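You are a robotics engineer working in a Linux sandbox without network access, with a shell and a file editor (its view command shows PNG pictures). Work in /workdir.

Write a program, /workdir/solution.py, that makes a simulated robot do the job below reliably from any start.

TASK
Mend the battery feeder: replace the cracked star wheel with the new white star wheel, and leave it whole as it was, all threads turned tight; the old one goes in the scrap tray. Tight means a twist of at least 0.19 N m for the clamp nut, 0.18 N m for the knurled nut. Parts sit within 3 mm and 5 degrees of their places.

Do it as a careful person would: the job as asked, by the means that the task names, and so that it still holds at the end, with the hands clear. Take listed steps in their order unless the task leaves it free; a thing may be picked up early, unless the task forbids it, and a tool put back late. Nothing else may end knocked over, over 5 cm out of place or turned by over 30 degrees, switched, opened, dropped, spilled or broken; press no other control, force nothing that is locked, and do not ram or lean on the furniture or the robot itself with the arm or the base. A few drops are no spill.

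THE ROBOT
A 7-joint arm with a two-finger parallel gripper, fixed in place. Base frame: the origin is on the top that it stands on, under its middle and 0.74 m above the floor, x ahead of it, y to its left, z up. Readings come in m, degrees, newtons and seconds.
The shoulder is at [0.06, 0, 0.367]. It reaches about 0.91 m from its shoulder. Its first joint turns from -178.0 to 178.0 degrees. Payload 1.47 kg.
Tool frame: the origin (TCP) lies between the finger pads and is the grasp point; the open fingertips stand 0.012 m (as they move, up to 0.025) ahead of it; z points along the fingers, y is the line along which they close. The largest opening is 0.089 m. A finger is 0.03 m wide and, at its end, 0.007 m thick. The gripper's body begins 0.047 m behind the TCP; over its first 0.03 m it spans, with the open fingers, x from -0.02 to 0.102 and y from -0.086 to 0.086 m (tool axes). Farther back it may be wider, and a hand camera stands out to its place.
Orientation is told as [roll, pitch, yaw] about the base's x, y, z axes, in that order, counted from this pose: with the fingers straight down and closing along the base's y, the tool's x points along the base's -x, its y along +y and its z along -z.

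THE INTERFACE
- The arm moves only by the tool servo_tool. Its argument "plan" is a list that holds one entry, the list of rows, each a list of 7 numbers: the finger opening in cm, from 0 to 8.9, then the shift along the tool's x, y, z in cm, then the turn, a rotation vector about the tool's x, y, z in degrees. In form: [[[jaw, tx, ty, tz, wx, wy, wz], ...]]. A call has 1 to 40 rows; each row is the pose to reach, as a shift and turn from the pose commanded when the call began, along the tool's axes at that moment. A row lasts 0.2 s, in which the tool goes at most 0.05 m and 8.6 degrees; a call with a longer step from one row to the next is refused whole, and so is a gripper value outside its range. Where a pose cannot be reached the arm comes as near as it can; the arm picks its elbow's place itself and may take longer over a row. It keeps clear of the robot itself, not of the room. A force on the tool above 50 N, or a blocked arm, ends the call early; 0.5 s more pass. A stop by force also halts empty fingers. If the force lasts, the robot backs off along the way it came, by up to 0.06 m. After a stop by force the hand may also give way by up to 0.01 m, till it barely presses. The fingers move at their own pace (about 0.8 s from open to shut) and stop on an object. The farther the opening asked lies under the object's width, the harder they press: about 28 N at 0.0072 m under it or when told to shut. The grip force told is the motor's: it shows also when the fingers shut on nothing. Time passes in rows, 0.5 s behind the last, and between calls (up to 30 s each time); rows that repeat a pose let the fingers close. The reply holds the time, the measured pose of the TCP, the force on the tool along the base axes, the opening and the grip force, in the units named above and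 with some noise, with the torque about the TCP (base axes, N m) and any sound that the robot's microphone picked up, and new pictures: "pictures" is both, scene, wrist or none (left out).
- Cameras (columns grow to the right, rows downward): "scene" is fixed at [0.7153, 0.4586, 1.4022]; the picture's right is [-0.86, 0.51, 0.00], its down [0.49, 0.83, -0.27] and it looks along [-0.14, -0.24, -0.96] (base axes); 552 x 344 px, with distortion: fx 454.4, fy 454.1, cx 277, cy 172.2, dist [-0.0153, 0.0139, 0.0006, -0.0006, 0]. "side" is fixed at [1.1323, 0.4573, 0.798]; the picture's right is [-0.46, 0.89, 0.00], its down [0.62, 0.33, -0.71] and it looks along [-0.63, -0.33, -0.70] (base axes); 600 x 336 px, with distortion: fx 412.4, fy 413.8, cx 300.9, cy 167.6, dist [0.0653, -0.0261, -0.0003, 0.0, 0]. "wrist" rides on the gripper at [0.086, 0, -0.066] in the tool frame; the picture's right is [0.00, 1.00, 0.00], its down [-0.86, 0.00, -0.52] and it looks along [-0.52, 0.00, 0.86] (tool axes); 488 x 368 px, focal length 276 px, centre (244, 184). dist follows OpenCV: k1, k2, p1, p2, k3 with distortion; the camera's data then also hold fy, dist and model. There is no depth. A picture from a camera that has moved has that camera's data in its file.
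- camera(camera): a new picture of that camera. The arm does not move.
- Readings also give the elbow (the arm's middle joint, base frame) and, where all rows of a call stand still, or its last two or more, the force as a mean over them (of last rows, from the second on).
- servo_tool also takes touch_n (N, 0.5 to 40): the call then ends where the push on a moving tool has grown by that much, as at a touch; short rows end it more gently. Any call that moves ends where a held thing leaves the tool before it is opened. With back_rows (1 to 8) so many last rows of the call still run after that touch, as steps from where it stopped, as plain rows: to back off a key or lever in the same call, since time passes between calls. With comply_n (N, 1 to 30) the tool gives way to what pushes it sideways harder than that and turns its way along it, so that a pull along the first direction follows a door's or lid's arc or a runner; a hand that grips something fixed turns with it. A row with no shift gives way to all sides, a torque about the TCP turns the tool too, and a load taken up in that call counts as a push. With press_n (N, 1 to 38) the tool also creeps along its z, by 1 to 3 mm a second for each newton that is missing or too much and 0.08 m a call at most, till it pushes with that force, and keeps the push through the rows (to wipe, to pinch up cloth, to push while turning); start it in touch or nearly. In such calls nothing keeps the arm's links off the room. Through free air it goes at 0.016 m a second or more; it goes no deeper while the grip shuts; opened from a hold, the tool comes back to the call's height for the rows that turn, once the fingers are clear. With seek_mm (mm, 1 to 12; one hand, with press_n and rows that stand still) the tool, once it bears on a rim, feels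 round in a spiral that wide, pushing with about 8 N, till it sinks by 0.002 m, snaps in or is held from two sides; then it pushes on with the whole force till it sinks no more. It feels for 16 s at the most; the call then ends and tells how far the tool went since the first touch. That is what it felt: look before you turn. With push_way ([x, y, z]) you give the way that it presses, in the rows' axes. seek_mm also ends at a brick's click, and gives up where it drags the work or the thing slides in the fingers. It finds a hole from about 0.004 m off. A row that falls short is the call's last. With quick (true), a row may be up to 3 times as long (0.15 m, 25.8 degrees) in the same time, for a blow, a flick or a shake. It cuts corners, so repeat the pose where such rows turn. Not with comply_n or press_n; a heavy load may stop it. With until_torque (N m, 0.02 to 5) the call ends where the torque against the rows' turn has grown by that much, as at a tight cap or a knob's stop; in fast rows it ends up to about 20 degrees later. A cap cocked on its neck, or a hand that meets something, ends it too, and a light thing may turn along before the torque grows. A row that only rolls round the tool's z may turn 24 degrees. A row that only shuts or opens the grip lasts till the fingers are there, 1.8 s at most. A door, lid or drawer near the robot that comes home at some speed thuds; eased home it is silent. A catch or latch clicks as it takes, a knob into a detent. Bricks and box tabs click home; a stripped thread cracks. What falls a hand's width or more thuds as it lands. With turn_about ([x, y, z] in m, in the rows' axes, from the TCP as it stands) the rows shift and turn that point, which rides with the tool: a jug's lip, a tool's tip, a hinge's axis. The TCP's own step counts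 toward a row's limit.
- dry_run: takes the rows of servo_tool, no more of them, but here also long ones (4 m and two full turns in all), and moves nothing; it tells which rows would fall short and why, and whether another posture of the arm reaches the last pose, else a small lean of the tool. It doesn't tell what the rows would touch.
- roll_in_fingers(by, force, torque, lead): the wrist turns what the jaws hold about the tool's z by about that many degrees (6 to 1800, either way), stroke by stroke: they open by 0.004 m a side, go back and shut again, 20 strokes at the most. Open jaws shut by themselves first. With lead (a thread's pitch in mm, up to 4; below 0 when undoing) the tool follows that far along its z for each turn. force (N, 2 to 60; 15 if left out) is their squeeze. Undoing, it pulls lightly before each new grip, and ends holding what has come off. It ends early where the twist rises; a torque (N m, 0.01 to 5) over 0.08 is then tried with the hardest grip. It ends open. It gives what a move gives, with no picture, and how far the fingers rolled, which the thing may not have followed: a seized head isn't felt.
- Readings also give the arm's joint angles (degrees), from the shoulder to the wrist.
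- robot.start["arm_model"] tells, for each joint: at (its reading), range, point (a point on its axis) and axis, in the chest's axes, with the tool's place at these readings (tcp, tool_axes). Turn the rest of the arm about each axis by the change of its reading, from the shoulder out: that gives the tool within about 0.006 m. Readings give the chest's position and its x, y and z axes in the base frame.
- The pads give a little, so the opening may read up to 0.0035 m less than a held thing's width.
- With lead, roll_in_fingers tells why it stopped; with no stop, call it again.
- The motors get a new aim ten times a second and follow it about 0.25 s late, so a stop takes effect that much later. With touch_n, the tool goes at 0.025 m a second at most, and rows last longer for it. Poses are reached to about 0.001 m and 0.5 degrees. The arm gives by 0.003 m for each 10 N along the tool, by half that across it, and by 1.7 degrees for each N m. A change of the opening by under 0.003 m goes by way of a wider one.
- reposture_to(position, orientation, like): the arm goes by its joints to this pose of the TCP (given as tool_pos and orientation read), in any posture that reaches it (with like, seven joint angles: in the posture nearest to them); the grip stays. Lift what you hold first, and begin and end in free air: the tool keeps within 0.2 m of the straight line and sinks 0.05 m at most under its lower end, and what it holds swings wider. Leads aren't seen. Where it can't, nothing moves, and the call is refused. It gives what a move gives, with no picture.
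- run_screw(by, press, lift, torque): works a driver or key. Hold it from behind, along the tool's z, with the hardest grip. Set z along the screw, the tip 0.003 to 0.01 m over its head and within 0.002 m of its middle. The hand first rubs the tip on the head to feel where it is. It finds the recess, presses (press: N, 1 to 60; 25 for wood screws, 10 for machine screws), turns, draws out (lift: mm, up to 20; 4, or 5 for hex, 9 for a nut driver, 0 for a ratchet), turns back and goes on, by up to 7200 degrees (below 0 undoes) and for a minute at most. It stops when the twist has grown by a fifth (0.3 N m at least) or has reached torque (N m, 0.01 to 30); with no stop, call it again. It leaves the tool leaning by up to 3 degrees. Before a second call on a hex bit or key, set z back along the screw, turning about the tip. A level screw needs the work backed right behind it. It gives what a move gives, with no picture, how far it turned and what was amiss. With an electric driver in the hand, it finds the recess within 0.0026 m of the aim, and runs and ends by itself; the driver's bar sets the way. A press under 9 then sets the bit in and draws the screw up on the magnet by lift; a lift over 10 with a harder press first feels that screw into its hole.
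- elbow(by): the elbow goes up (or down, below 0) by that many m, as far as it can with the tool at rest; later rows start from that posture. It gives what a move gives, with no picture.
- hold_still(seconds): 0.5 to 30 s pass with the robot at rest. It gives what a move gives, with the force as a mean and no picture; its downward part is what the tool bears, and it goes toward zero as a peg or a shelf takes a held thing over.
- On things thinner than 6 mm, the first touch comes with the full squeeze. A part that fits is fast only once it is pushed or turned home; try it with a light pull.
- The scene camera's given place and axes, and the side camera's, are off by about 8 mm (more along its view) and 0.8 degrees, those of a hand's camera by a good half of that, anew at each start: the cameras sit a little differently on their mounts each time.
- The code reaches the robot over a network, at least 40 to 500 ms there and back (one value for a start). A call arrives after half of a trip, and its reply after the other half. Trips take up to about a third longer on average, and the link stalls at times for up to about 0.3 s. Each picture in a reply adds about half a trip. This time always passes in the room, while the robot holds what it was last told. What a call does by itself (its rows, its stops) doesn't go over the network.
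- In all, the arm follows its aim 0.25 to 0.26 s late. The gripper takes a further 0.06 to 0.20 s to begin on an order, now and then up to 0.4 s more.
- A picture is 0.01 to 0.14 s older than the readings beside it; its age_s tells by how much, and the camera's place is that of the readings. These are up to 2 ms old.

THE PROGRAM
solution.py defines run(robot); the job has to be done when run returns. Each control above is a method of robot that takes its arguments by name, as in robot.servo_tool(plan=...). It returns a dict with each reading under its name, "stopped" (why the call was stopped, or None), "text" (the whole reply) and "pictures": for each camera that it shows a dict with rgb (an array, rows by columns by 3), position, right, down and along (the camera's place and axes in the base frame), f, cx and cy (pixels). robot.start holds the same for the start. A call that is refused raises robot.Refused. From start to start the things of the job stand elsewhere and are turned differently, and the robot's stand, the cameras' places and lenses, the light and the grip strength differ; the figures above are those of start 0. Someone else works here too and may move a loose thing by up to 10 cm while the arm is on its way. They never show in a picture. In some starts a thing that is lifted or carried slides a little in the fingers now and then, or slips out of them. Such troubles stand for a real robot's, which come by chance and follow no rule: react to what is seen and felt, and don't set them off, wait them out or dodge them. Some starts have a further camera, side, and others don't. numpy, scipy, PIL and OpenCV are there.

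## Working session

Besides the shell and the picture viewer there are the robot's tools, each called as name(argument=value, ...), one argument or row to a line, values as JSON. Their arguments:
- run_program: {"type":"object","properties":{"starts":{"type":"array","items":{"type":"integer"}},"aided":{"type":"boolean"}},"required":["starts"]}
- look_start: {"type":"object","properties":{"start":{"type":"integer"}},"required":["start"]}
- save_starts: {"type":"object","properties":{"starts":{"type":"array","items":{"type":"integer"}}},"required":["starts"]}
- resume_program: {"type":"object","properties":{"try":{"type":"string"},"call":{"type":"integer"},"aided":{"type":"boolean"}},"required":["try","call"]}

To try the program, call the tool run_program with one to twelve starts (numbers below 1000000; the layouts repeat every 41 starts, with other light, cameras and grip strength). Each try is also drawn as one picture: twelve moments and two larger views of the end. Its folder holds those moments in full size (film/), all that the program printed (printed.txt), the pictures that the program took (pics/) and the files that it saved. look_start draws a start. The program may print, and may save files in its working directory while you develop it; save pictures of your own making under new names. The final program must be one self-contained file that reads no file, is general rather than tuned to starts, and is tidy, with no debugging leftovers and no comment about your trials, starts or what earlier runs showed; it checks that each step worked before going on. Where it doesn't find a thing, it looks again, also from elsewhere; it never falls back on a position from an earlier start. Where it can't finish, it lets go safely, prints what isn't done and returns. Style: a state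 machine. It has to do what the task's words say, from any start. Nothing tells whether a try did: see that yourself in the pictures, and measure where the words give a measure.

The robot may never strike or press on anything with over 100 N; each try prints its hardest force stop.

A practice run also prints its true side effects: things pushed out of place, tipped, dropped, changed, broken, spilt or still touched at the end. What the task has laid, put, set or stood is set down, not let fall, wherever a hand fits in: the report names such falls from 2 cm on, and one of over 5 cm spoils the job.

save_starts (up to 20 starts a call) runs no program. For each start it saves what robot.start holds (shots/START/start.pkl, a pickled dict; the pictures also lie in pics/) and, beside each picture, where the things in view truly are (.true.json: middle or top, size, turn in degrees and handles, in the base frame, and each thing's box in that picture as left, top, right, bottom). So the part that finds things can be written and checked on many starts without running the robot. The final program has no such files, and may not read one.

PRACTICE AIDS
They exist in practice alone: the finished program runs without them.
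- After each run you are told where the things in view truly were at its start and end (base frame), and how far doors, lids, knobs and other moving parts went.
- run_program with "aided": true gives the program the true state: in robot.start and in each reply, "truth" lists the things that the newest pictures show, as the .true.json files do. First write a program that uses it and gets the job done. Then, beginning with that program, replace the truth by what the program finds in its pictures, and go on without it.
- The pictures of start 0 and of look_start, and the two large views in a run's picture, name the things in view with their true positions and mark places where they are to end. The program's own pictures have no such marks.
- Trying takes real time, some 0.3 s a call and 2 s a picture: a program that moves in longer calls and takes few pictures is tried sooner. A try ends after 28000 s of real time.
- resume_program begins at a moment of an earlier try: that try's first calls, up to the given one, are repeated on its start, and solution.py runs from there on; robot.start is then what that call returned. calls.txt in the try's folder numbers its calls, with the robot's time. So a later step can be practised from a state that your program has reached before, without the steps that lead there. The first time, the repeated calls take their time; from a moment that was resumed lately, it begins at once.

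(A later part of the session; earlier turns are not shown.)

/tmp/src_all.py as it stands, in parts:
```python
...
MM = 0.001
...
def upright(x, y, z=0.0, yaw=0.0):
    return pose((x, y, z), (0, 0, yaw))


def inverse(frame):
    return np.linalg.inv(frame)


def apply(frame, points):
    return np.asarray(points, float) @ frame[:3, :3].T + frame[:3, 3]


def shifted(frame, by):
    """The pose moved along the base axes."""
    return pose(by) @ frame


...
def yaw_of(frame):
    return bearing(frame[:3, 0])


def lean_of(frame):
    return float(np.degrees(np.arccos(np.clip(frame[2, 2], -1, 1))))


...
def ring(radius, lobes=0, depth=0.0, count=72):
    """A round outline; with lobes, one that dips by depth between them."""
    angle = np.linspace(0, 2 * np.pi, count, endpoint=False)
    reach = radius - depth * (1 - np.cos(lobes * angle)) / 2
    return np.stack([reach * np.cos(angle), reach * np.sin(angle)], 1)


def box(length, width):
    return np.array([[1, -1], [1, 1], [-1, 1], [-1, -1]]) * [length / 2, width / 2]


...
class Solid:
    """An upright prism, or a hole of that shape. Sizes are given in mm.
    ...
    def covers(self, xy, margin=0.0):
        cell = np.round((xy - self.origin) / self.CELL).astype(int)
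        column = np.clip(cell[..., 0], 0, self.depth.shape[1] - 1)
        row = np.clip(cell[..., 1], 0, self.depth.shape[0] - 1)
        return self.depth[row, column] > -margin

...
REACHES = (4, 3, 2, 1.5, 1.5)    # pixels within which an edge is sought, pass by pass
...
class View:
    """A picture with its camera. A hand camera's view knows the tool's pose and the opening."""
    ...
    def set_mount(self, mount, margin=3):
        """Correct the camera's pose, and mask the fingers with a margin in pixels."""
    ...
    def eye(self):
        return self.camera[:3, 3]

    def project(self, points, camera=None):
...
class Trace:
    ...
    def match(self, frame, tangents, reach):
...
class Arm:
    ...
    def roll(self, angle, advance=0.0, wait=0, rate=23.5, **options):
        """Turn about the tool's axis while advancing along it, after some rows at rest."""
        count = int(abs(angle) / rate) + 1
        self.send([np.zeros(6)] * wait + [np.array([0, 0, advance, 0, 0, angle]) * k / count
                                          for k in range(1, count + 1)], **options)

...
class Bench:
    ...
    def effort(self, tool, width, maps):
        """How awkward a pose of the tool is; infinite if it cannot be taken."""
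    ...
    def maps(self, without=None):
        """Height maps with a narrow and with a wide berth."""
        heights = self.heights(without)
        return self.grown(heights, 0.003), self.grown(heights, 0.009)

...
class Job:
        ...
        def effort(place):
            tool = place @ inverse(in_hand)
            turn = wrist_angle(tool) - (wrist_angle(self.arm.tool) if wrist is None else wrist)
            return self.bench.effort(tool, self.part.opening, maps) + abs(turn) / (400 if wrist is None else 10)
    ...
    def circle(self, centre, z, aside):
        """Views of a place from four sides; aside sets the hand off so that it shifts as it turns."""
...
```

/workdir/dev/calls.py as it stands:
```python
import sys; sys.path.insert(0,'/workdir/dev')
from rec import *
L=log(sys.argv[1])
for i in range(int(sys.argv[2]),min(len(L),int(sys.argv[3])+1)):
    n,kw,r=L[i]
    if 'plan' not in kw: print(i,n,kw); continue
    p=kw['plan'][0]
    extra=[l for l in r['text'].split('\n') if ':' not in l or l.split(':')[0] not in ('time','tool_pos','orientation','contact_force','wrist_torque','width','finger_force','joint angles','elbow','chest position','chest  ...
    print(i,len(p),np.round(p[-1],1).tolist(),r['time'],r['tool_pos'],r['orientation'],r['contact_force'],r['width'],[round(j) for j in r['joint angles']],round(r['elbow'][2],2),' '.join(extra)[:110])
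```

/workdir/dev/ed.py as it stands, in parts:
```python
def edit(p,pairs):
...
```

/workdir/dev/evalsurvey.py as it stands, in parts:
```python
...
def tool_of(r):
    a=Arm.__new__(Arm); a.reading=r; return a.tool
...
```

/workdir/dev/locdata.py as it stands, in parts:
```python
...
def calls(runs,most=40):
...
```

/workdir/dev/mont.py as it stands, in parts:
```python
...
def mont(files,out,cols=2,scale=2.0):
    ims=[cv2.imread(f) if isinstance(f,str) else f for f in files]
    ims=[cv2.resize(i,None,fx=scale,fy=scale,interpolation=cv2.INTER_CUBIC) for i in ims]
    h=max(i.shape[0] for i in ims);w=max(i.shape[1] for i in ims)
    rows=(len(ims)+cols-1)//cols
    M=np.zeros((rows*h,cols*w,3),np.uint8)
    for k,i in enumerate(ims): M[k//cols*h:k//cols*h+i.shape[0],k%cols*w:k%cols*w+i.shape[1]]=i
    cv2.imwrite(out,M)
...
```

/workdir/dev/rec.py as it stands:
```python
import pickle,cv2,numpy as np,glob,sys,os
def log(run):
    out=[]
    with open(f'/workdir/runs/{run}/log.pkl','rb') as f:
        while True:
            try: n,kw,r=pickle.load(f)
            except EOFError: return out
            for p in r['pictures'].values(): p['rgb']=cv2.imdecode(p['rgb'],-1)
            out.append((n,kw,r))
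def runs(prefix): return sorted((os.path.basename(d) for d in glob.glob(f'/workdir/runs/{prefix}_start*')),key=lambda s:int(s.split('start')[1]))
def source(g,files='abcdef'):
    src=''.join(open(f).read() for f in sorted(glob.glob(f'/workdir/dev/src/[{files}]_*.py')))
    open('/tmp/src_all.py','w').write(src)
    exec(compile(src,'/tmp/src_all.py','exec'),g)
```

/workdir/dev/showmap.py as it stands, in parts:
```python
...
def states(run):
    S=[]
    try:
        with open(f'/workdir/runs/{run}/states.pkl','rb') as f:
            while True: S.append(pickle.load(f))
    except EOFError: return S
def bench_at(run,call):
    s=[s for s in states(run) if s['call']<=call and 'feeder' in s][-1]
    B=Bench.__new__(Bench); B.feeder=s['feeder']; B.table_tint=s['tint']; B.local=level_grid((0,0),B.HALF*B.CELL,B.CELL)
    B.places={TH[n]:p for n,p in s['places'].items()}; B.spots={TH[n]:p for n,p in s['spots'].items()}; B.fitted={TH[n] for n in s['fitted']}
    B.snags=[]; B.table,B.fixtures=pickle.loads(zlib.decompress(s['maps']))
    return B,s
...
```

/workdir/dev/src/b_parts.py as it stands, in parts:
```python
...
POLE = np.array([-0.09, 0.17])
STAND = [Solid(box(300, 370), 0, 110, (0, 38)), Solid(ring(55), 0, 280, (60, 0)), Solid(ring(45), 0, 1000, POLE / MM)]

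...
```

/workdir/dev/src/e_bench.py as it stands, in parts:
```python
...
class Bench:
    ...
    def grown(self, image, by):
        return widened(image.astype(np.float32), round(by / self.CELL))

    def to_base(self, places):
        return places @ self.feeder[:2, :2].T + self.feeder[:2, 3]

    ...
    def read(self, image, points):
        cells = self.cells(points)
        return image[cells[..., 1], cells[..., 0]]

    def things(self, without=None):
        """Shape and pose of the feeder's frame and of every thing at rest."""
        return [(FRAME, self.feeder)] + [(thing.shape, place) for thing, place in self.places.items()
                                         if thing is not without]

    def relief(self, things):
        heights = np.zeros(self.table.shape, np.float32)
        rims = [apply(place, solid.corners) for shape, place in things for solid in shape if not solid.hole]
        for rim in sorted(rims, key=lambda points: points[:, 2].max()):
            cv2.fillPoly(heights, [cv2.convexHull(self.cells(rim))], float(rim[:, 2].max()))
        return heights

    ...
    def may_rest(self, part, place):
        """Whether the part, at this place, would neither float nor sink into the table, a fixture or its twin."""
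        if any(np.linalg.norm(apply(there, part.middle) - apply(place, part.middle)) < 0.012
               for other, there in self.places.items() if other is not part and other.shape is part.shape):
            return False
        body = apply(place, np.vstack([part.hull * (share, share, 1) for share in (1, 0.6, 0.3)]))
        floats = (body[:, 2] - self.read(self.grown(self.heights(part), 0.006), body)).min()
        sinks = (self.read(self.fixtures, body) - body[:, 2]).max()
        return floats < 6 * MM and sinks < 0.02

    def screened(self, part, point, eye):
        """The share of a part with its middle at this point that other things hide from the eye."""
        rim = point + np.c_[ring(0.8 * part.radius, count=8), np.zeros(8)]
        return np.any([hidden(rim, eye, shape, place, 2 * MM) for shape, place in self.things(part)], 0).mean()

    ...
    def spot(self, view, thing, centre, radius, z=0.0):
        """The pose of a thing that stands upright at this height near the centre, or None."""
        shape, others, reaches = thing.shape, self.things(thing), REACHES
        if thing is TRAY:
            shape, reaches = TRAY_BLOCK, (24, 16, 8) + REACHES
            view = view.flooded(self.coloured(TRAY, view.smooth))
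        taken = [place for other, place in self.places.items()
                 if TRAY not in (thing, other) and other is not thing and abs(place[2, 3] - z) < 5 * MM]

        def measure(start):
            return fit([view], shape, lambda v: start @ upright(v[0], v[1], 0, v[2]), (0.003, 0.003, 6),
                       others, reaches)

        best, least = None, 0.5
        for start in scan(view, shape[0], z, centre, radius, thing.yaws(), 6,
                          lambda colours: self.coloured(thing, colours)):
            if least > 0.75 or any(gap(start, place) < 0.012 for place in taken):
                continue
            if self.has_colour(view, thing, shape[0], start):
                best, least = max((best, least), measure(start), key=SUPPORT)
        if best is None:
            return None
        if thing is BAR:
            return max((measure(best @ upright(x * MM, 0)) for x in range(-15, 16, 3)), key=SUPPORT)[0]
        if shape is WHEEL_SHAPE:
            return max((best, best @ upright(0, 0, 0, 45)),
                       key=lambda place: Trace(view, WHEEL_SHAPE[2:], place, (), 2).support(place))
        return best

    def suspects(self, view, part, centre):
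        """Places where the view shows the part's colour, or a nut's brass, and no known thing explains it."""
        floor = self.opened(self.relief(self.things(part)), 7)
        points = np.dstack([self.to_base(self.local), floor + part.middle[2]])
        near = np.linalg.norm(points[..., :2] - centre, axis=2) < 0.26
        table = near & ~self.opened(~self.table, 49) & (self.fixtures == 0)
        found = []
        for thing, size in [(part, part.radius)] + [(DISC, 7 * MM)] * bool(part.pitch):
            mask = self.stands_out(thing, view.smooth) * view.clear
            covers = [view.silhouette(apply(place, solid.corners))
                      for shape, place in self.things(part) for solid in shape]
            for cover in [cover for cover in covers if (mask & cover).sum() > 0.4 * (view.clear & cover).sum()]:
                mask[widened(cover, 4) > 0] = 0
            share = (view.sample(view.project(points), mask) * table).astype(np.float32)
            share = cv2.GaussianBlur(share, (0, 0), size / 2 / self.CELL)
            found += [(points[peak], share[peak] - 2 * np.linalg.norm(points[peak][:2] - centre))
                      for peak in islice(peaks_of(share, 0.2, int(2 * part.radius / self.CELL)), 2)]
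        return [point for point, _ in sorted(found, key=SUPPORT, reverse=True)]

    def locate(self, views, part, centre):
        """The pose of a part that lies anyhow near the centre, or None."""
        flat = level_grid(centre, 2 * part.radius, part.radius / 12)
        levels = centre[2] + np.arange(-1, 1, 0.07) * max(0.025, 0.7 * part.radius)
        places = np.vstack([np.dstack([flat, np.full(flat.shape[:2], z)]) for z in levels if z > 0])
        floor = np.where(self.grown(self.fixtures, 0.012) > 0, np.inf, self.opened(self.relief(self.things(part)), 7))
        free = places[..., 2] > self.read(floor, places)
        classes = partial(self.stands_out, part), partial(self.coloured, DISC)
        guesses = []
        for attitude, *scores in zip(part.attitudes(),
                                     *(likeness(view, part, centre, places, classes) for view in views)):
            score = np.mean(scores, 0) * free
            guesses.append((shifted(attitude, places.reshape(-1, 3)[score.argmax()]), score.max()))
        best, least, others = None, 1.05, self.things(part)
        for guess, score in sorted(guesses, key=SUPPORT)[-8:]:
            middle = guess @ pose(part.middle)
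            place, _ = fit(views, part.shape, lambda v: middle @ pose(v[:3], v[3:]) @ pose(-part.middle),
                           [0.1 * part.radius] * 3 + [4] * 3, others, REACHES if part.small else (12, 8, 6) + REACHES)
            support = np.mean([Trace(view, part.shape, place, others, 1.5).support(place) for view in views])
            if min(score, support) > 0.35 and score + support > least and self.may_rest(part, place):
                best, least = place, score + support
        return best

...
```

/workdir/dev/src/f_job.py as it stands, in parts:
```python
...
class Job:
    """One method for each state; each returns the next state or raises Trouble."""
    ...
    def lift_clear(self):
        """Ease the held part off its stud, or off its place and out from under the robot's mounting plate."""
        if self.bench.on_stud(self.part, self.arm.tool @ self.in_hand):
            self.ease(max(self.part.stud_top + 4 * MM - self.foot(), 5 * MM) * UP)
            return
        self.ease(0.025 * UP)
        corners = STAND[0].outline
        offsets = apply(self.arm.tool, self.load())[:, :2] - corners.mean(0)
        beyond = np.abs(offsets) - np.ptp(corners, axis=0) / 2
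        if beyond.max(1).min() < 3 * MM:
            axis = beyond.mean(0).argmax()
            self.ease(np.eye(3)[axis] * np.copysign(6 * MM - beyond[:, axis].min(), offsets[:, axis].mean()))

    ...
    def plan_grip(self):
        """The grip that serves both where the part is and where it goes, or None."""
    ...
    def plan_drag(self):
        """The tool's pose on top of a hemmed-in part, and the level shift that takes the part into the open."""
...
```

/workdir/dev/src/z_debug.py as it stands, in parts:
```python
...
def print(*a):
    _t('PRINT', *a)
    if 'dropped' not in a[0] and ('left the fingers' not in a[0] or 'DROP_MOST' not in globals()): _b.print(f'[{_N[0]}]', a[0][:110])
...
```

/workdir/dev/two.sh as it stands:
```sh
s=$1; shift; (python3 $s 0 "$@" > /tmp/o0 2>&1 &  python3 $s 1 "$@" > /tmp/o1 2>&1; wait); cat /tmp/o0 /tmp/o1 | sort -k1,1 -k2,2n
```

View /workdir/v/m.png

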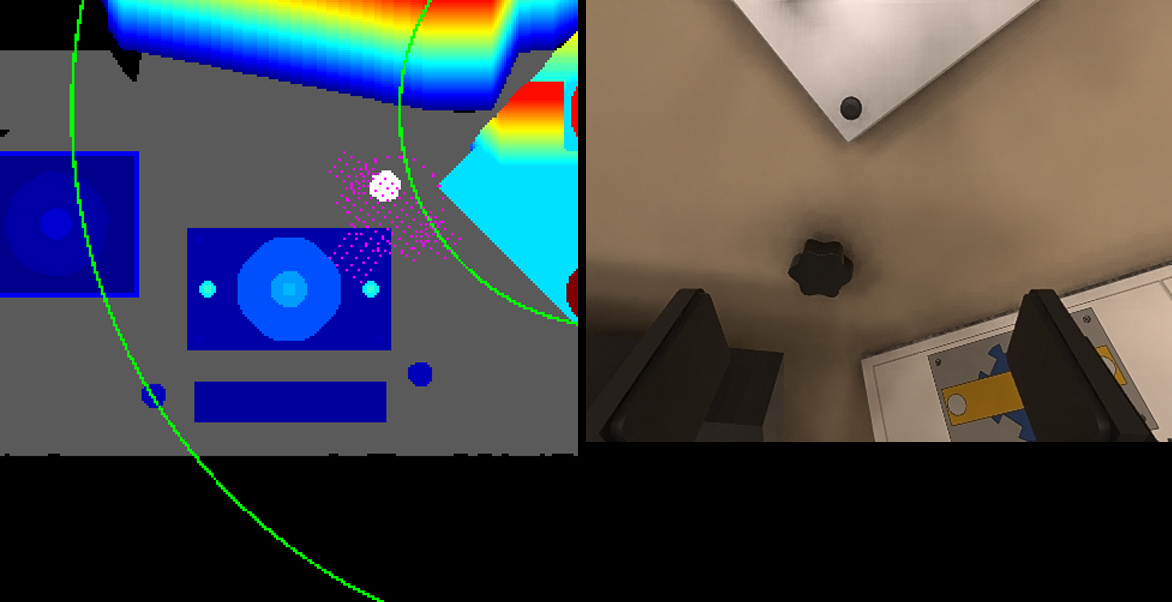

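```bash
cd /workdir; cat > /tmp/a.py <<'E'
import sys; sys.path.insert(0,'/workdir/dev')
from locdata import *
o=(box(275,356)+(0,39))*MM
ims=[]
for corner in ((0.137,-0.139,0.09),(0.137,0.217,0.09)):
  n=0
  for run in rec.runs('032')+rec.runs('024'):
    L=rec.log(run); st=states(run)[3]
    best=None
    for i,(name,kw,r) in enumerate(L):
        if 'wrist' not in r['pictures'] or name!='servo_tool': continue
        v=View(r['pictures']['wrist'],tool_of(r),r['width']); v.set_mount(st['mount'])
        p=v.project(np.array([corner])); d=np.linalg.norm(v.eye-corner)
        if 60<p[0,0]<430 and 50<p[0,1]<220 and apply(inverse(v.camera),corner)[2]>0 and (best is None or d<best[0]): best=d,v
    if best is None or best[0]>0.32: continue
    v=best[1]; im=np.clip(v.rgb*2.2,0,255)[...,::-1].astype(np.uint8).copy()
    for z,col in ((0.068,(0,255,0)),(0.10,(0,0,255))):
        for a,b in zip(o,np.roll(o,-1,0)):
            pts=np.array([np.r_[a+(b-a)*t,z] for t in np.linspace(0,1,60)])
            pts=pts[apply(inverse(v.camera),pts)[:,2]>0.02]
            if len(pts):
                for p in v.project(pts): cv2.circle(im,tuple(int(x) for x in p),1,col,-1)
    ims.append(im); n+=1; print(run,round(best[0],2))
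    if n==3: break
mont(ims,'v/m.png',3,1.0)
E
python3 /tmp/a.py
cat > dev/moves.py <<'E'
# parts that were not where they had been put, from the traces
import sys,re,glob,numpy as np
for f in sorted(sum((glob.glob(f'/workdir/runs/{p}_*/trace.txt') for p in sys.argv[1:]),[])):
    last={}; state=''
    for l in open(f):
        m=re.match(r'\[(\d+) \d+s\] ([A-Z_]+) ',l)
        if m and m[2]!='PRINT': state=m[2]
        m=re.match(r'\[(\d+) \d+s\]   (spot|locate) (.*?) (?:near \[.*?\] )?(\[.*?\]) y',l)
        if m:
            p=np.array(eval(m[4]))[:2]
            if m[3] in last and state!='PUT_DOWN' and np.linalg.norm(p-last[m[3]])>10 and 'cracked' not in m[3]: print(f.split('/')[3],m[1],state,m[3],last[m[3]].round(),p.round(),round(np.linalg.norm(p-last[m[3]])))
            last[m[3]]=p
E
python3 dev/moves.py 024 028 032
```

```text
032_start99 0.28
032_start100 0.09
024_start64 0.28
024_start63 248 SEARCH white star wheel [297. 324.] [253. 388.] 78
024_start64 322 SEARCH clamp disc [130. 305.] [ 85. 333.] 53
024_start69 436 PICK_UP right knurled nut [145. 305.] [196. 307.] 52
028_start11 151 SEARCH left knurled nut [486. 136.] [515.  77.] 66
028_start11 567 SEARCH spacer [400. 228.] [706.  50.] 353
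028_start13 277 SEARCH left knurled nut [440. 455.] [246. 316.] 239
028_start13 379 SEARCH clamp nut [216. 310.] [-57. 456.] 309
028_start14 338 SEARCH blue star wheel [332. 171.] [494. 162.] 162
028_start15 300 SEARCH spacer [467.  50.] [422.  52.] 45
028_start15 430 SEARCH clamp nut [630.  51.] [649. -11.] 64
028_start15 454 SEARCH clamp nut [649. -11.] [584.  25.] 75
028_start15 519 SEARCH guard bar [556. 322.] [551. 301.] 21
028_start15 632 SEARCH left knurled nut [692.  60.] [647. 136.] 88
028_start2 345 SEARCH blue star wheel [322. 322.] [367. 320.] 45
028_start2 463 SEARCH clamp nut [629. 149.] [601. 152.] 28
028_start2 484 SEARCH clamp nut [601. 152.] [243. 406.] 439
028_start2 507 SEARCH clamp nut [243. 406.] [260. 342.] 66
028_start2 570 SEARCH guard bar [549. 423.] [549. 387.] 36
028_start9 276 PICK_UP spacer [ 18. 500.] [-56. 501.] 75
028_start9 339 SEARCH blue star wheel [375. 525.] [344. 537.] 33
028_start9 383 SEARCH clamp disc [268. 468.] [224. 542.] 86
028_start9 506 SEARCH guard bar [ 76. 674.] [ 72. 707.] 33
028_start9 554 SEARCH left knurled nut [273. 399.] [228. 488.] 100
028_start9 576 SEARCH left knurled nut [228. 488.] [-96. 440.] 328
028_start9 600 SEARCH left knurled nut [-96. 440.] [-110.  446.] 15
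028_start9 744 SEARCH right knurled nut [-39. 543.] [255. 658.] 316
028_start9 842 SEARCH right knurled nut [255. 658.] [260. 668.] 11
028_start9 1105 SEARCH right knurled nut [260. 667.] [264. 652.] 16
028_start9 1277 SEARCH right knurled nut [263. 657.] [270. 666.] 12
028_start9 1360 SEARCH right knurled nut [270. 666.] [263. 652.] 16
032_start82 423 PICK_UP left knurled nut [668. 272.] [588. 272.] 80
032_start86 258 PICK_UP spacer [ 90. 431.] [ 52. 470.] 55
032_start99 286 SEARCH spacer [189. 328.] [142. 304.] 52
```

View /workdir/v/m.png

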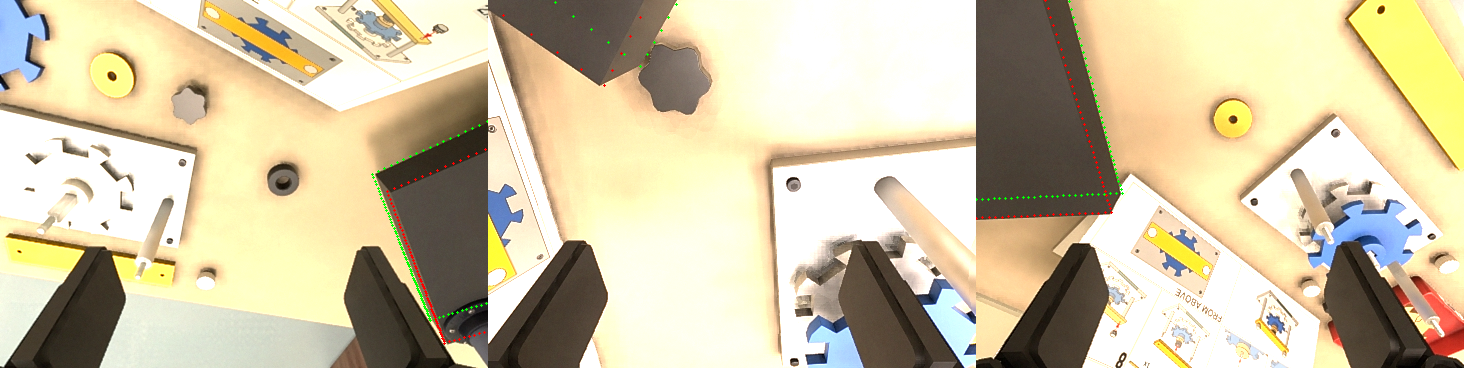

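```bash
cd /workdir; cp -r dev/src dev/src_032; cat dev/ed.py | head -30; python3 - <<'E'
import sys; sys.path.insert(0,'/workdir/dev')
from ed import edit
edit('b_parts.py',[
("STAND = [Solid(box(300, 370), 0, 110, (0, 38)), Solid(ring(55), 0, 280, (60, 0)), Solid(ring(45), 0, 1000, POLE / MM)]",
 "PLATE = Solid(box(282, 362), 65, 105, (0, 39))    # the robot's mounting plate, which overhangs the table\nSTAND = [PLATE, Solid(ring(55), 0, 280, (60, 0)), Solid(ring(45), 0, 1000, POLE / MM)]")])
edit('f_job.py',[("corners = STAND[0].outline","corners = PLATE.outline")])
edit('e_bench.py',[
("""    def relief(self, things):""",'''    def screens(self, without):
        """Shape and pose of all that may hide a thing."""
        return self.things(without) + [([PLATE], np.eye(4))]

    def barred(self):
        """The heights of the fixtures that no part can lie under."""
        return self.fixtures * ~PLATE.covers(self.to_base(self.local), 2 * self.CELL)

    def relief(self, things):'''),
("sinks = (self.read(self.fixtures, body) - body[:, 2]).max()","sinks = (self.read(self.barred(), body) - body[:, 2]).max()"),
("for shape, place in self.things(part)], 0).mean()","for shape, place in self.screens(part)], 0).mean()"),
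("shape, others, reaches = thing.shape, self.things(thing), REACHES","shape, others, reaches = thing.shape, self.screens(thing), REACHES"),
("& (self.fixtures == 0)\n","& (self.barred() == 0)\n"),
("for shape, place in self.things(part) for solid in shape]","for shape, place in self.screens(part) for solid in shape]"),
("np.where(self.grown(self.fixtures, 0.012) > 0","np.where(self.grown(self.barred(), 0.012) > 0"),
("best, least, others = None, 1.05, self.things(part)","best, least, others = None, 1.05, self.screens(part)"),
])
E
cat > /tmp/a.py <<'E'
import sys; sys.path.insert(0,'/workdir/dev')
from locdata import *
for s in calls(['032_start100']):
    if s['N'] not in (366,376,514,535): continue
    B,part=s['bench'],s['part']; B.places[part]=upright(*s['c'][:2])
    B.fixtures[B.relief([([Solid(box(300,370),0,110,(0,38))],np.eye(4))])>0]=0; B.fixtures=np.maximum(B.fixtures,B.relief([(STAND,np.eye(4))]))
    P=B.locate(s['views'],part,s['c']); print(s['N'],None if P is None else (P[:3,3].round(4),lean_of(P)))
    if P is not None:
        B.places[part]=upright(*P[:2,3],0,yaw_of(P)); L=rec.log('032_start100')
        J=Job(type('R',(),{'start':L[s['N']][2]})); J.bench=B; J.part=part; J.target='seat'
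        g=J.plan_grip(); print('grip',None if g is None else (np.degrees(np.arcsin(g[2,0])),J.target))
        try: t,w=J.plan_drag(); print('drag',t[:3,3].round(3),180-lean_of(t),w.round(3))
        except Trouble as e: print(e)
E
python3 /tmp/a.py
```

```text
def edit(p,pairs):
    p='/workdir/dev/src/'+p
    s=open(p).read()
    for a,b in pairs:
        if isinstance(a,tuple):
            assert s.count(a[0])==1,(s.count(a[0]),a[0])
            i=s.index(a[0]); j=s.index(a[1],i) if a[1] else len(s); s=s[:i]+b+s[j:]
        else:
            assert s.count(a)==1,(s.count(a),a)
            s=s.replace(a,b)
    open(p,'w').write(s)
366 (array([ 0.1472,  0.2269, -0.0004]), 0.5936122985640011)
grip (np.float64(-22.0), 'table')
drag [0.165 0.237 0.042] 50.0 [0.026 0.015 0.   ]
376 None
514 (array([ 0.1471,  0.2269, -0.0004]), 0.5682660673713257)
grip (np.float64(-22.0), 'table')
drag [0.164 0.237 0.042] 50.0 [0.026 0.015 0.   ]
535 None
```

```bash
cd /workdir; cat > dev/evalmove.py <<'E'
# move the part that is about to be picked from the table by 5..10 cm and plan
import sys; sys.path.insert(0,'/workdir/dev')
from locdata import *
rng=np.random.default_rng(int(sys.argv[1]))
runs=[r for p in sys.argv[3:] for r in rec.runs(p)][int(sys.argv[1])::2]
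for run in runs:
    L=rec.log(run); done=set()
    for s in states(run):
        if s['state']!='pick_up' or s['target']!='seat' or s['part'] in done: continue
        done.add(s['part']); part=TH[s['part']]
        B,_=bench_at(run,s['call'])
        B.fixtures=np.maximum(np.where(np.isclose(B.fixtures,0.11),0,B.fixtures),B.relief([(STAND,np.eye(4))])).astype(np.float32)
        home=B.places[part]; solid=np.maximum(B.relief(B.things(part)),B.barred()); n=0
        for k in range(200):
            a=rng.uniform(0,2*np.pi); P=shifted(home,rng.uniform(0.05,0.085)*np.array([np.cos(a),np.sin(a),0]))
            body=apply(P,part.hull)
            if B.read(B.grown(solid,0.003),body).max()>0 or not (B.read(B.table,body)|PLATE.covers(body[:,:2],0.03)).all(): continue
            B.places[part]=P; J=Job(type('R',(),{'start':L[s['call']][2]})); J.bench=B; J.part=part; J.target='seat'; B.spots.pop(part,None); B.spots[part]=P
            t0=time.time()
            try:
                g=J.plan_grip()
                if g is None: t,w=J.plan_drag(); out='DRAG'
                else:
                    tilt=np.degrees(np.arcsin(g[2,0])); e=B.effort(P@g,part.opening,B.maps(part))
                    out='ok' if J.target=='seat' and e<2 and abs(tilt)<13 else 'hard' if J.target=='seat' else 'via'
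                    out+=f' t{tilt:.0f} e{e:.1f}'
            except Trouble as e: out='FAIL '+str(e)
            print(out,run,s['call'],part.name,(P[:2,3]*1000).round(),((inverse(B.feeder)@P)[:2,3]*1000).round(),round(time.time()-t0,1),flush=True)
            n+=1
            if n>=int(sys.argv[2]): break
E
time sh dev/two.sh dev/evalmove.py 5 024 032 > /tmp/mv.txt; cut -d' ' -f1 /tmp/mv.txt | sort | uniq -c; grep -v '^ok\|^hard\|^via' /tmp/mv.txt | head -50
```

```text
     30 DRAG
     11 FAIL
     73 hard
    778 ok
     27 via
DRAG 024_start63 384 guard bar [595. 399.] [ -45. -120.] 0.2
DRAG 024_start63 405 left knurled nut [726.  13.] [-176.  266.] 0.3
DRAG 024_start64 292 clamp disc [153. 247.] [217. 114.] 0.2
DRAG 024_start64 389 guard bar [126. 527.] [  38. -104.] 0.2
DRAG 024_start66 354 guard bar [376. -28.] [ 75. 208.] 0.3
DRAG 024_start66 354 guard bar [443. -23.] [  8. 204.] 0.2
DRAG 024_start66 354 guard bar [450. -25.] [  1. 206.] 0.2
DRAG 024_start66 354 guard bar [460.   3.] [-10. 177.] 0.2
DRAG 024_start68 366 guard bar [314. 349.] [ 81. 105.] 0.2
DRAG 024_start68 366 guard bar [412. 432.] [-47. 115.] 0.2
DRAG 024_start68 438 right knurled nut [324. 206.] [175. 213.] 0.4
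DRAG 024_start69 357 guard bar [114. 517.] [  54. -104.] 0.2
DRAG 024_start69 379 left knurled nut [326. 587.] [-145.   -4.] 0.3
DRAG 024_start70 398 guard bar [140. 709.] [ -50. -122.] 0.5
DRAG 024_start70 421 left knurled nut [485. 608.] [-223.  192.] 0.6
DRAG 024_start75 365 guard bar [224. 632.] [ -55. -108.] 0.2
DRAG 024_start75 390 left knurled nut [416. 608.] [-174.   46.] 0.3
DRAG 024_start78 230 white star wheel [124. 234.] [326.  47.] 0.3
DRAG 032_start100 231 white star wheel [-30. 249.] [296. -17.] 0.3
DRAG 032_start100 231 white star wheel [-61. 235.] [327. -29.] 0.3
DRAG 032_start103 255 spacer [399. -55.] [152. 185.] 0.3
DRAG 032_start103 300 clamp disc [657. -51.] [-107.  181.] 0.3
DRAG 032_start82 331 clamp disc [377. -58.] [123. 187.] 0.3
DRAG 032_start82 353 clamp nut [332. -53.] [168. 182.] 0.2
DRAG 032_start82 398 guard bar [492. 255.] [   8. -125.] 0.2
DRAG 032_start83 395 left knurled nut [753. -13.] [-204.  243.] 0.2
DRAG 032_start86 442 right knurled nut [159. 411.] [147.   2.] 0.3
DRAG 032_start88 366 guard bar [121. 704.] [ -33. -132.] 0.4
DRAG 032_start88 390 left knurled nut [491. 612.] [-229.  194.] 0.6
DRAG 032_start91 383 guard bar [ 34. 740.] [   3. -219.] 0.6
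FAIL the hand has no room to get at the clamp disc 032_start103 300 clamp disc [556. -71.] [ -5. 201.] 0.3
FAIL the hand has no room to get at the clamp disc 032_start103 300 clamp disc [645. -63.] [-95. 194.] 0.3
FAIL the hand has no room to get at the clamp disc 032_start82 331 clamp disc [434. -78.] [ 67. 207.] 0.3
FAIL the hand has no room to get at the clamp nut 032_start103 320 clamp nut [469. -73.] [ 81. 203.] 0.3
FAIL the hand has no room to get at the left knurled nut 032_start103 385 left knurled nut [696. -68.] [-145.  198.] 0.3
FAIL the hand has no room to get at the spacer 032_start103 255 spacer [417. -71.] [133. 202.] 0.3
FAIL the hand has no room to get at the spacer 032_start103 255 spacer [420. -67.] [130. 198.] 0.3
FAIL the hand has no room to get at the spacer 032_start103 255 spacer [450. -78.] [101. 208.] 0.3
FAIL the hand has no room to get at the white star wheel 024_start68 227 white star wheel [134. 225.] [296.  65.] 0.4
FAIL the hand has no room to get at the white star wheel 024_start80 228 white star wheel [ 700. -591.] [363. 156.] 1.1
FAIL the hand has no room to get at the white star wheel 024_start80 228 white star wheel [ 714. -577.] [364. 176.] 1.0
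real	0m27.933s
user	0m52.093s
sys	0m0.437s
```

```bash
cd /workdir; sed -n '/^\[23[0-9] /,/^\[28[0-9] /p' runs/032_start82/trace.txt | cut -c1-200 | head -32; echo; sed -n '/^\[7[0-9] /,/^\[10[0-9] /p' runs/032_start91/trace.txt | cut -c1-200 | head -24; python3 dev/calls.py 032_start91 76 86 | cut -c1-230
```

```text
[231 471s]   spot cracked star wheel [790.7, 47.9, 4.0] y-0.0 l0.0 sup 0.93
[231 471s] PICK_UP white star wheel seat
[235 478s]   spot white star wheel [256.6, 160.4, 0.0] y-0.7 l0.0 sup 0.90
[242 487s] FIT white star wheel seat
[246 494s]   held white star wheel [0.5, -0.3, -2.9] y-1.8 l0.1 in hand [1.2, 0.5, 36.5] y31.7 l179.8 sup 0.87
[246 494s]   feeder_in [-0.1, -0.0, 0.0] y-0.0 l0.0 sup 0.95
[251 504s]   feel_down foot 25.0 aim 16.0 F [-2.0, 2.7, 1.8]
[252 513s]   stop: stopped in row 3: it sank and bears again, or is held from t [0.4987, 0.1289, 0.061] [0.0, 0.3, 0.6] 0.05
[253 514s]   feel_down foot 24.6 aim 16.0 F [-0.6, 0.1, 0.7]
[255 533s]   feel_down foot 24.2 aim 16.0 F [-0.6, -2.3, 0.6]
[255 533s] PRINT Trouble: the white star wheel does not go on.
[255 533s] RECOVER white star wheel seat
[256 537s] PUT_DOWN white star wheel table
[260 542s]   held white star wheel [-1.4, -1.1, -3.6] y-0.7 l3.4 in hand [-0.6, 0.7, 40.0] y32.4 l176.6 sup 0.90
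[262 547s]   feel_down foot 0.2 aim -6.0 F [-0.6, -0.2, 2.1]
[265 551s]   spot white star wheel [256.6, 160.0, 0.0] y28.7 l0.0 sup 0.90
[265 551s] PICK_UP white star wheel seat
[267 553s]   spot white star wheel [256.4, 159.9, 0.0] y28.7 l0.0 sup 0.90
[274 563s] FIT white star wheel seat
[278 570s]   held white star wheel [0.7, -0.0, -1.1] y-2.1 l0.1 in hand [1.0, 0.3, 35.6] y31.7 l180.0 sup 0.87
[278 570s]   feeder_in [-0.1, -0.0, 0.0] y-0.0 l0.0 sup 0.94
[283 581s]   feel_down foot 20.7 aim 16.0 F [-1.4, -0.2, 0.4]

[74 183s]   resists_pull True
[77 192s]   resists_pull False
[79 195s] PRINT Trouble: the arm falls short.
[79 195s] RECOVER left knurled nut table
[80 196s] PUT_DOWN left knurled nut table
[83 201s] PRINT Trouble: the arm falls short.
[83 201s] RECOVER left knurled nut table
[84 202s]   stop: stopped in row 3: the held thing left the tool; the commande [0.2655, 0.6618, 0.2309] [-0.5, -0.3, -3.4] 0.0
[85 203s] SEARCH left knurled nut table
[91 213s]   locate left knurled nut near [263.0, 660.0, 134.0] [263.3, 659.7, 129.7] y5.1 l0.1 feeder frame [-102.3, 0.1, 129.7] y140.1 l0.1 sup 0.96
[91 213s] UNSCREW left knurled nut table
[93 222s]   feeder_in [-0.0, 0.1, 0.0] y-0.0 l0.0 sup 0.95
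[101 235s]   resists_pull True
76 14 [0.0, 0.0, 0.0, -0.1, 0.0, 0.0, -300.0] 190.7 [0.2626, 0.6587, 0.1592] [0.3, 0.2, 59.9] [-4.8, -5.0, 2.6] 0.0269 [50, 65, 46, 58, -43, 72, -150] 0.46 
77 4 [0.0, 0.0, 0.0, -0.4, 0.0, 0.0, 0.0] 192.2 [0.2626, 0.6588, 0.1592] [0.3, 0.3, 59.9] [-4.1, -0.3, -2.9] 0.0269 [50, 65, 46, 58, -43, 72, -150] 0.46 
78 4 [0.0, 0.0, 0.0, -1.2, 0.0, 0.0, -0.0] 193.8 [0.2626, 0.6587, 0.1593] [0.3, 0.3, 59.9] [0.7, 15.6, -22.5] 0.0269 [50, 65, 46, 58, -43, 72, -150] 0.46 
79 3 [0.0, -0.0, 0.0, -1.2, 0.0, 0.0, -0.0] 195.1 [0.2625, 0.6585, 0.1599] [0.3, 0.9, 59.9] [3.1, 21.8, -27.8] 0.0269 [51, 65, 46, 57, -42, 73, -150] 0.46 
80 3 [0.0, 0.0, 0.0, -0.7, -0.0, 0.0, -0.0] 196.4 [0.2624, 0.6577, 0.1606] [0.5, 1.1, 59.8] [4.9, 27.3, -28.7] 0.0269 [50, 65, 46, 57, -42, 74, -150] 0.46 
81 elbow {'by': 0.2}
82 2 [0.0, 0.1, 0.0, -2.1, -0.0, 0.0, 0.0] 199.4 [0.2609, 0.6551, 0.1654] [0.4, 1.9, 60.4] [1.6, 15.2, -22.5] 0.0269 [64, 58, 17, 58, -15, 68, -161] 0.48 
83 2 [0.0, 0.0, 0.0, -2.0, -0.0, -0.4, 0.1] 200.6 [0.2587, 0.6515, 0.1716] [0.3, 2.9, 60.3] [3.1, 15.2, -25.2] 0.0269 [64, 57, 18, 57, -15, 70, -161] 0.48 
84 6 [0.0, 0.1, 0.0, -2.5, 0.0, 0.0, -0.0] 201.8 [0.2655, 0.6618, 0.2309] [0.9, -1.2, 60.0] [-0.5, -0.3, -3.4] 0.0 [63, 52, 18, 57, -15, 71, -161] 0.5 stopped in row 3: the held thing left the tool; the commanded pose is now the m
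85 1 [4.2, 0.0, 0.0, 0.0, 0.0, 0.0, 0.0] 203.3 [0.2648, 0.6624, 0.2317] [0.9, -1.5, 59.9] [-0.1, 0.1, -0.7] 0.0417 [63, 52, 18, 57, -15, 71, -161] 0.51 
86 reposture_to {'position': [0.24994901065620442, 0.6092035383890934, 0.23391499999999998], 'orientation': [0.0, 0.0, 42.68257738521983], 'like': [72.68257738521983, 37.91357257527538, 0.0, 78.87533565367038, -1.4334910656938027e
```

```bash
cd /workdir; cat > dev/pulls.py <<'E'
import sys,re; sys.path.insert(0,'/workdir/dev')
import rec,numpy as np
rows=[]
for run in [r for p in sys.argv[1:] for r in rec.runs(p)]:
    L=rec.log(run); state=''
    for l in open(f'/workdir/runs/{run}/trace.txt'):
        m=re.match(r'\[(\d+) \d+s\] ([A-Z_]+) ',l)
        if m and m[2]!='PRINT': state=m[2]
        m=re.match(r'\[(\d+) \d+s\]   resists_pull (\w+)',l)
        if m:
            N=int(m[1])-(m[2]=='True'); a,b=L[N-1][2],L[N][2]
            rows.append((state,m[2],(b['tool_pos'][2]-a['tool_pos'][2])*1000,b.get('mean force',b['contact_force'])[2],a['contact_force'][2],run,N))
for st in ('UNSCREW','START_THREAD'):
  for h in ('True','False'):
    R=[r for r in rows if r[:2]==(st,h)]
    if not R: continue
    A=np.array([r[2:5] for r in R]); print(st,h,len(R)); print(np.percentile(A,(0,2,10,50,90,98,100),axis=0).T.round(1))
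    for r in sorted(R,key=lambda r:r[2] if h=='False' else -r[2])[:5]+sorted(R,key=lambda r:r[3] if h=='False' else -r[3])[:5]: print('   ',np.round(r[2:5],1),r[5:])
E
python3 dev/pulls.py 024 028 031 032
```

```text
Traceback (most recent call last):
  File "/workdir/dev/pulls.py", line 5, in <module>
    L=rec.log(run); state=''
  File "/workdir/dev/rec.py", line 4, in log
    with open(f'/workdir/runs/{run}/log.pkl','rb') as f:
         ~~~~^^^^^^^^^^^^^^^^^^^^^^^^^^^^^^^^^^^^^
FileNotFoundError: [Errno 2] No such file or directory: '/workdir/runs/028_start9/log.pkl'
```

```bash
cd /workdir; python3 dev/calls.py 032_start82 246 256 | cut -c1-250; grep -h 'feel_down foot .* aim 16.0\|feel_down foot .* aim 54.0\|feel_down foot .* aim 38.0\|feel_down foot .* aim 76.0\|feel_down foot .* aim 111.0' runs/024_*/trace.txt runs/032_*/trace.txt | awk '{print $7, $5}' | sort -n -k1,1 -k2,2 | awk '{a[$1]=a[$1]" "$2} END{for(k in a) print k":"a[k]}'; grep -h 'held white\|held blue' runs/024_*/trace.txt runs/032_*/trace.txt | sed 's/.*wheel \[/[/; s/ in hand.*//' | awk '{print $3}' | tr -d ']' | sort -n | tr '\n' ' '
```

```text
246 2 [0.0, 0.0, 0.0, 0.0, 0.0, 0.0, 0.0] 493.9 [0.5, 0.129, 0.1445] [-0.2, -0.1, -150.2] [0.6, -0.3, -1.6] 0.0353 [16, 16, 1, 131, 0, 33, -14] 0.64 
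247 2 [0.0, -0.1, -0.1, 0.3, -0.0, 0.1, -2.0] 494.9 [0.4987, 0.1293, 0.1409] [-0.2, 0.0, -147.9] [0.1, 0.2, -1.5] 0.0353 [15, 16, 1, 131, 0, 33, -16] 0.63 
248 2 [0.0, 0.0, 0.0, 0.3, -0.0, 0.0, 0.3] 495.9 [0.5001, 0.129, 0.1373] [-0.2, 0.0, -148.4] [0.9, 0.0, -1.4] 0.0353 [15, 17, 1, 131, 0, 32, -15] 0.63 
249 2 [0.0, -0.1, -0.1, -0.0, -0.0, 0.0, -0.2] 496.9 [0.4984, 0.1293, 0.1381] [-0.2, -0.1, -148.4] [-0.4, 0.3, -2.0] 0.0353 [15, 16, 1, 131, 0, 32, -15] 0.63 
250 2 [0.0, 0.0, 0.0, 0.1, -0.0, 0.1, -0.2] 497.9 [0.4993, 0.13, 0.1373] [-0.2, 0.0, -147.9] [-0.3, 0.7, -1.1] 0.0353 [15, 17, 1, 131, 0, 32, -16] 0.63 
251 30 [0.0, -0.0, 0.0, 8.5, 0.0, 0.0, 0.0] 504.1 [0.5, 0.1292, 0.0615] [-0.3, -0.1, -147.8] [-2.0, 2.7, 1.8] 0.0351 [15, 29, 1, 130, -1, 22, -15] 0.6 stopped in row 28: the force on the tool changed by as much as was asked; the commanded pose now li
252 3 [0.0, 0.0, 0.0, 0.0, 0.0, 0.0, 0.0] 513.2 [0.4987, 0.1289, 0.061] [0.0, 2.1, -148.2] [0.0, 0.3, 0.6] 0.0351 [14, 28, 2, 132, 0, 18, -16] 0.6 the tool went since the first touch: [-0.0014, -0.0003, -0.0003] stopped in row 3: it sank and bears ag
253 4 [0.0, -0.0, -0.0, 0.9, -0.0, 0.0, 0.0] 514.3 [0.4991, 0.129, 0.061] [0.0, 2.2, -148.2] [-0.6, 0.1, 0.7] 0.0351 [14, 28, 2, 132, 0, 18, -15] 0.6 stopped in row 3: the force on the tool changed by as much as was asked; the commanded pose now lies
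254 3 [0.0, 0.0, 0.0, 0.0, 0.0, 0.0, 0.0] 531.5 [0.499, 0.1294, 0.0605] [0.2, 3.1, -148.4] [-2.1, -2.0, 6.4] 0.0351 [14, 28, 2, 133, -1, 16, -15] 0.6 the tool went since the first touch: [-0.0003, 0.0004, -0.0005]
255 4 [0.0, -0.0, -0.0, 0.8, 0.0, 0.0, -0.0] 532.7 [0.4986, 0.1295, 0.0605] [0.3, 3.2, -147.5] [-0.6, -2.3, 0.6] 0.0351 [14, 28, 2, 133, -1, 16, -16] 0.6 stopped in row 3: the force on the tool changed by as much as was asked; the commanded pose now 
256 17 [0.0, 0.4, 0.0, -7.8, -0.0, 0.0, -0.0] 536.7 [0.4991, 0.1308, 0.1373] [0.2, 3.1, -147.4] [0.3, 0.1, -1.9] 0.0351 [13, 15, 3, 134, 0, 27, -16] 0.64 
111.0: 113.7 113.9 113.9 114.0 114.1 114.1 114.2 114.5 114.5 114.6 114.6 114.6 114.6 114.7 114.7 114.7 114.7 114.8 114.8 114.8 114.8 114.9 115.0 129.8 131.0 131.2 131.3 131.4 131.5 131.5 131.7 131.7
54.0: 57.7 57.7 57.8 57.8 57.8 57.8 57.8 57.8 57.9 57.9 58.0 58.0 58.0 58.0 58.0 58.0 58.1 58.1 58.1 58.1 58.2 58.2 58.3 58.4
16.0: 19.8 19.8 19.9 19.9 20.0 20.0 20.1 20.2 20.2 20.2 20.2 20.2 20.2 20.3 20.3 20.3 20.4 20.4 20.4 20.4 20.5 20.6 20.7 20.7 24.2 24.6 25.0 76.7
38.0: 41.0 41.8 41.8 41.9 41.9 41.9 41.9 41.9 42.0 42.0 42.0 42.1 42.1 42.1 42.1 42.1 42.1 42.2 42.2 42.2 42.2 42.3 42.3 42.3
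76.0: 78.9 78.9 79.3 79.6 79.7 79.8 79.8 79.8 79.8 79.8 79.9 79.9 79.9 79.9 79.9 79.9 79.9 79.9 80.0 80.0 80.0 80.0 80.1 80.2 95.4 95.9
-6.8 -4.7 -3.6 -3.4 -2.9 -1.1 -0.5 -0.4 -0.3 -0.2 -0.2 -0.2 -0.2 -0.2 -0.2 -0.2 -0.1 -0.1 -0.1 -0.1 -0.1 -0.1 -0.1 -0.1 -0.1 -0.1 -0.1 -0.1 -0.1 -0.0 -0.0 -0.0 -0.0 -0.0 -0.0 0.0 0.0 0.0 0.0 0.0 0.0 0.0 0.1 0.1 0.1 0.1 0.1 0.1 0.1 0.1 0.1 0.1 0.1 0.2 0.2 0.2 0.2 0.2 0.2 0.2 0.2 0.2 0.2 0.3 0.3 0.3 0.3 0.3 0.3 0.3 0.4 0.4 0.5 0.5 
```

```bash
cd /workdir; sed -i 's|^    L=rec.log(run); state=..$|    if not os.path.exists(f"/workdir/runs/{run}/log.pkl"): continue\n    L=rec.log(run); state=""|; s/^import sys,re;/import sys,re,os;/' dev/pulls.py; python3 dev/pulls.py 024 028 031 032
```

```text
UNSCREW True 295
[[ -0.2   0.    0.    0.    0.1   0.1   0.1]
 [-14.4 -13.  -11.7  -9.2  -6.5  -4.8  -4.2]
 [ -5.1  -3.2  -1.    0.4   2.1   3.3   4. ]]
    [  0.1 -10.4   0.5] ('024_start66', 32)
    [  0.1 -13.2   3. ] ('024_start68', 33)
    [  0.1 -10.7  -0.2] ('024_start70', 35)
    [  0.1 -10.7   2.1] ('024_start72', 39)
    [  0.1 -10.4   0.7] ('024_start75', 35)
    [ 0.  -4.2  1.5] ('032_start88', 78)
    [ 0.1 -4.3  2.2] ('028_start12', 85)
    [ 0.  -4.6  1.7] ('024_start68', 78)
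    [ 0.1 -4.6  2.2] ('024_start69', 75)
    [ 0.  -4.6  4. ] ('032_start86', 140)
UNSCREW False 114
[[ 0.   2.9  3.5  4.1  5.   5.2  5.4]
 [-2.7 -0.6 -0.4 -0.2  0.   0.1  0.2]
 [-1.3 -1.2 -0.8  0.   1.4  3.   3.3]]
    [ 0.  -2.7  2.6] ('032_start91', 77)
    [ 2.6 -0.1 -1.2] ('024_start66', 44)
    [ 2.8 -0.4  0.3] ('028_start12', 170)
    [ 3.  -0.2 -0.2] ('028_start10', 68)
    [ 3.2 -0.3  0.6] ('032_start91', 159)
    [ 0.  -2.7  2.6] ('032_start91', 77)
    [ 4.7 -1.4  0.2] ('028_start10', 129)
    [ 4.  -0.6  3.1] ('032_start83', 141)
    [ 3.7 -0.5 -0.3] ('032_start89', 143)
    [ 4.1 -0.5 -0.4] ('024_start78', 139)
START_THREAD True 90
[[  0.    0.    0.    0.    0.1   0.1   0.1]
 [-16.8 -15.5 -12.6  -9.7  -6.6  -5.6  -4.6]
 [ -2.7  -0.    1.3   3.6   6.    7.4   8.3]]
    [ 0.1 -6.1  3.6] ('024_start64', 432)
    [  0.1 -10.3   5.6] ('024_start69', 333)
    [  0.1 -12.1   1.8] ('031_start2', 582)
    [  0.1 -11.9   2.8] ('031_start27', 560)
    [ 0.1 -8.2  4.5] ('032_start83', 343)
    [ 0.  -4.6  5.8] ('032_start88', 410)
    [ 0.  -5.5  5.9] ('032_start103', 407)
    [ 0.1 -5.6  3.8] ('032_start83', 417)
    [ 0.  -5.7  4. ] ('031_start36', 587)
    [ 0.  -5.7  3.6] ('024_start72', 408)
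```

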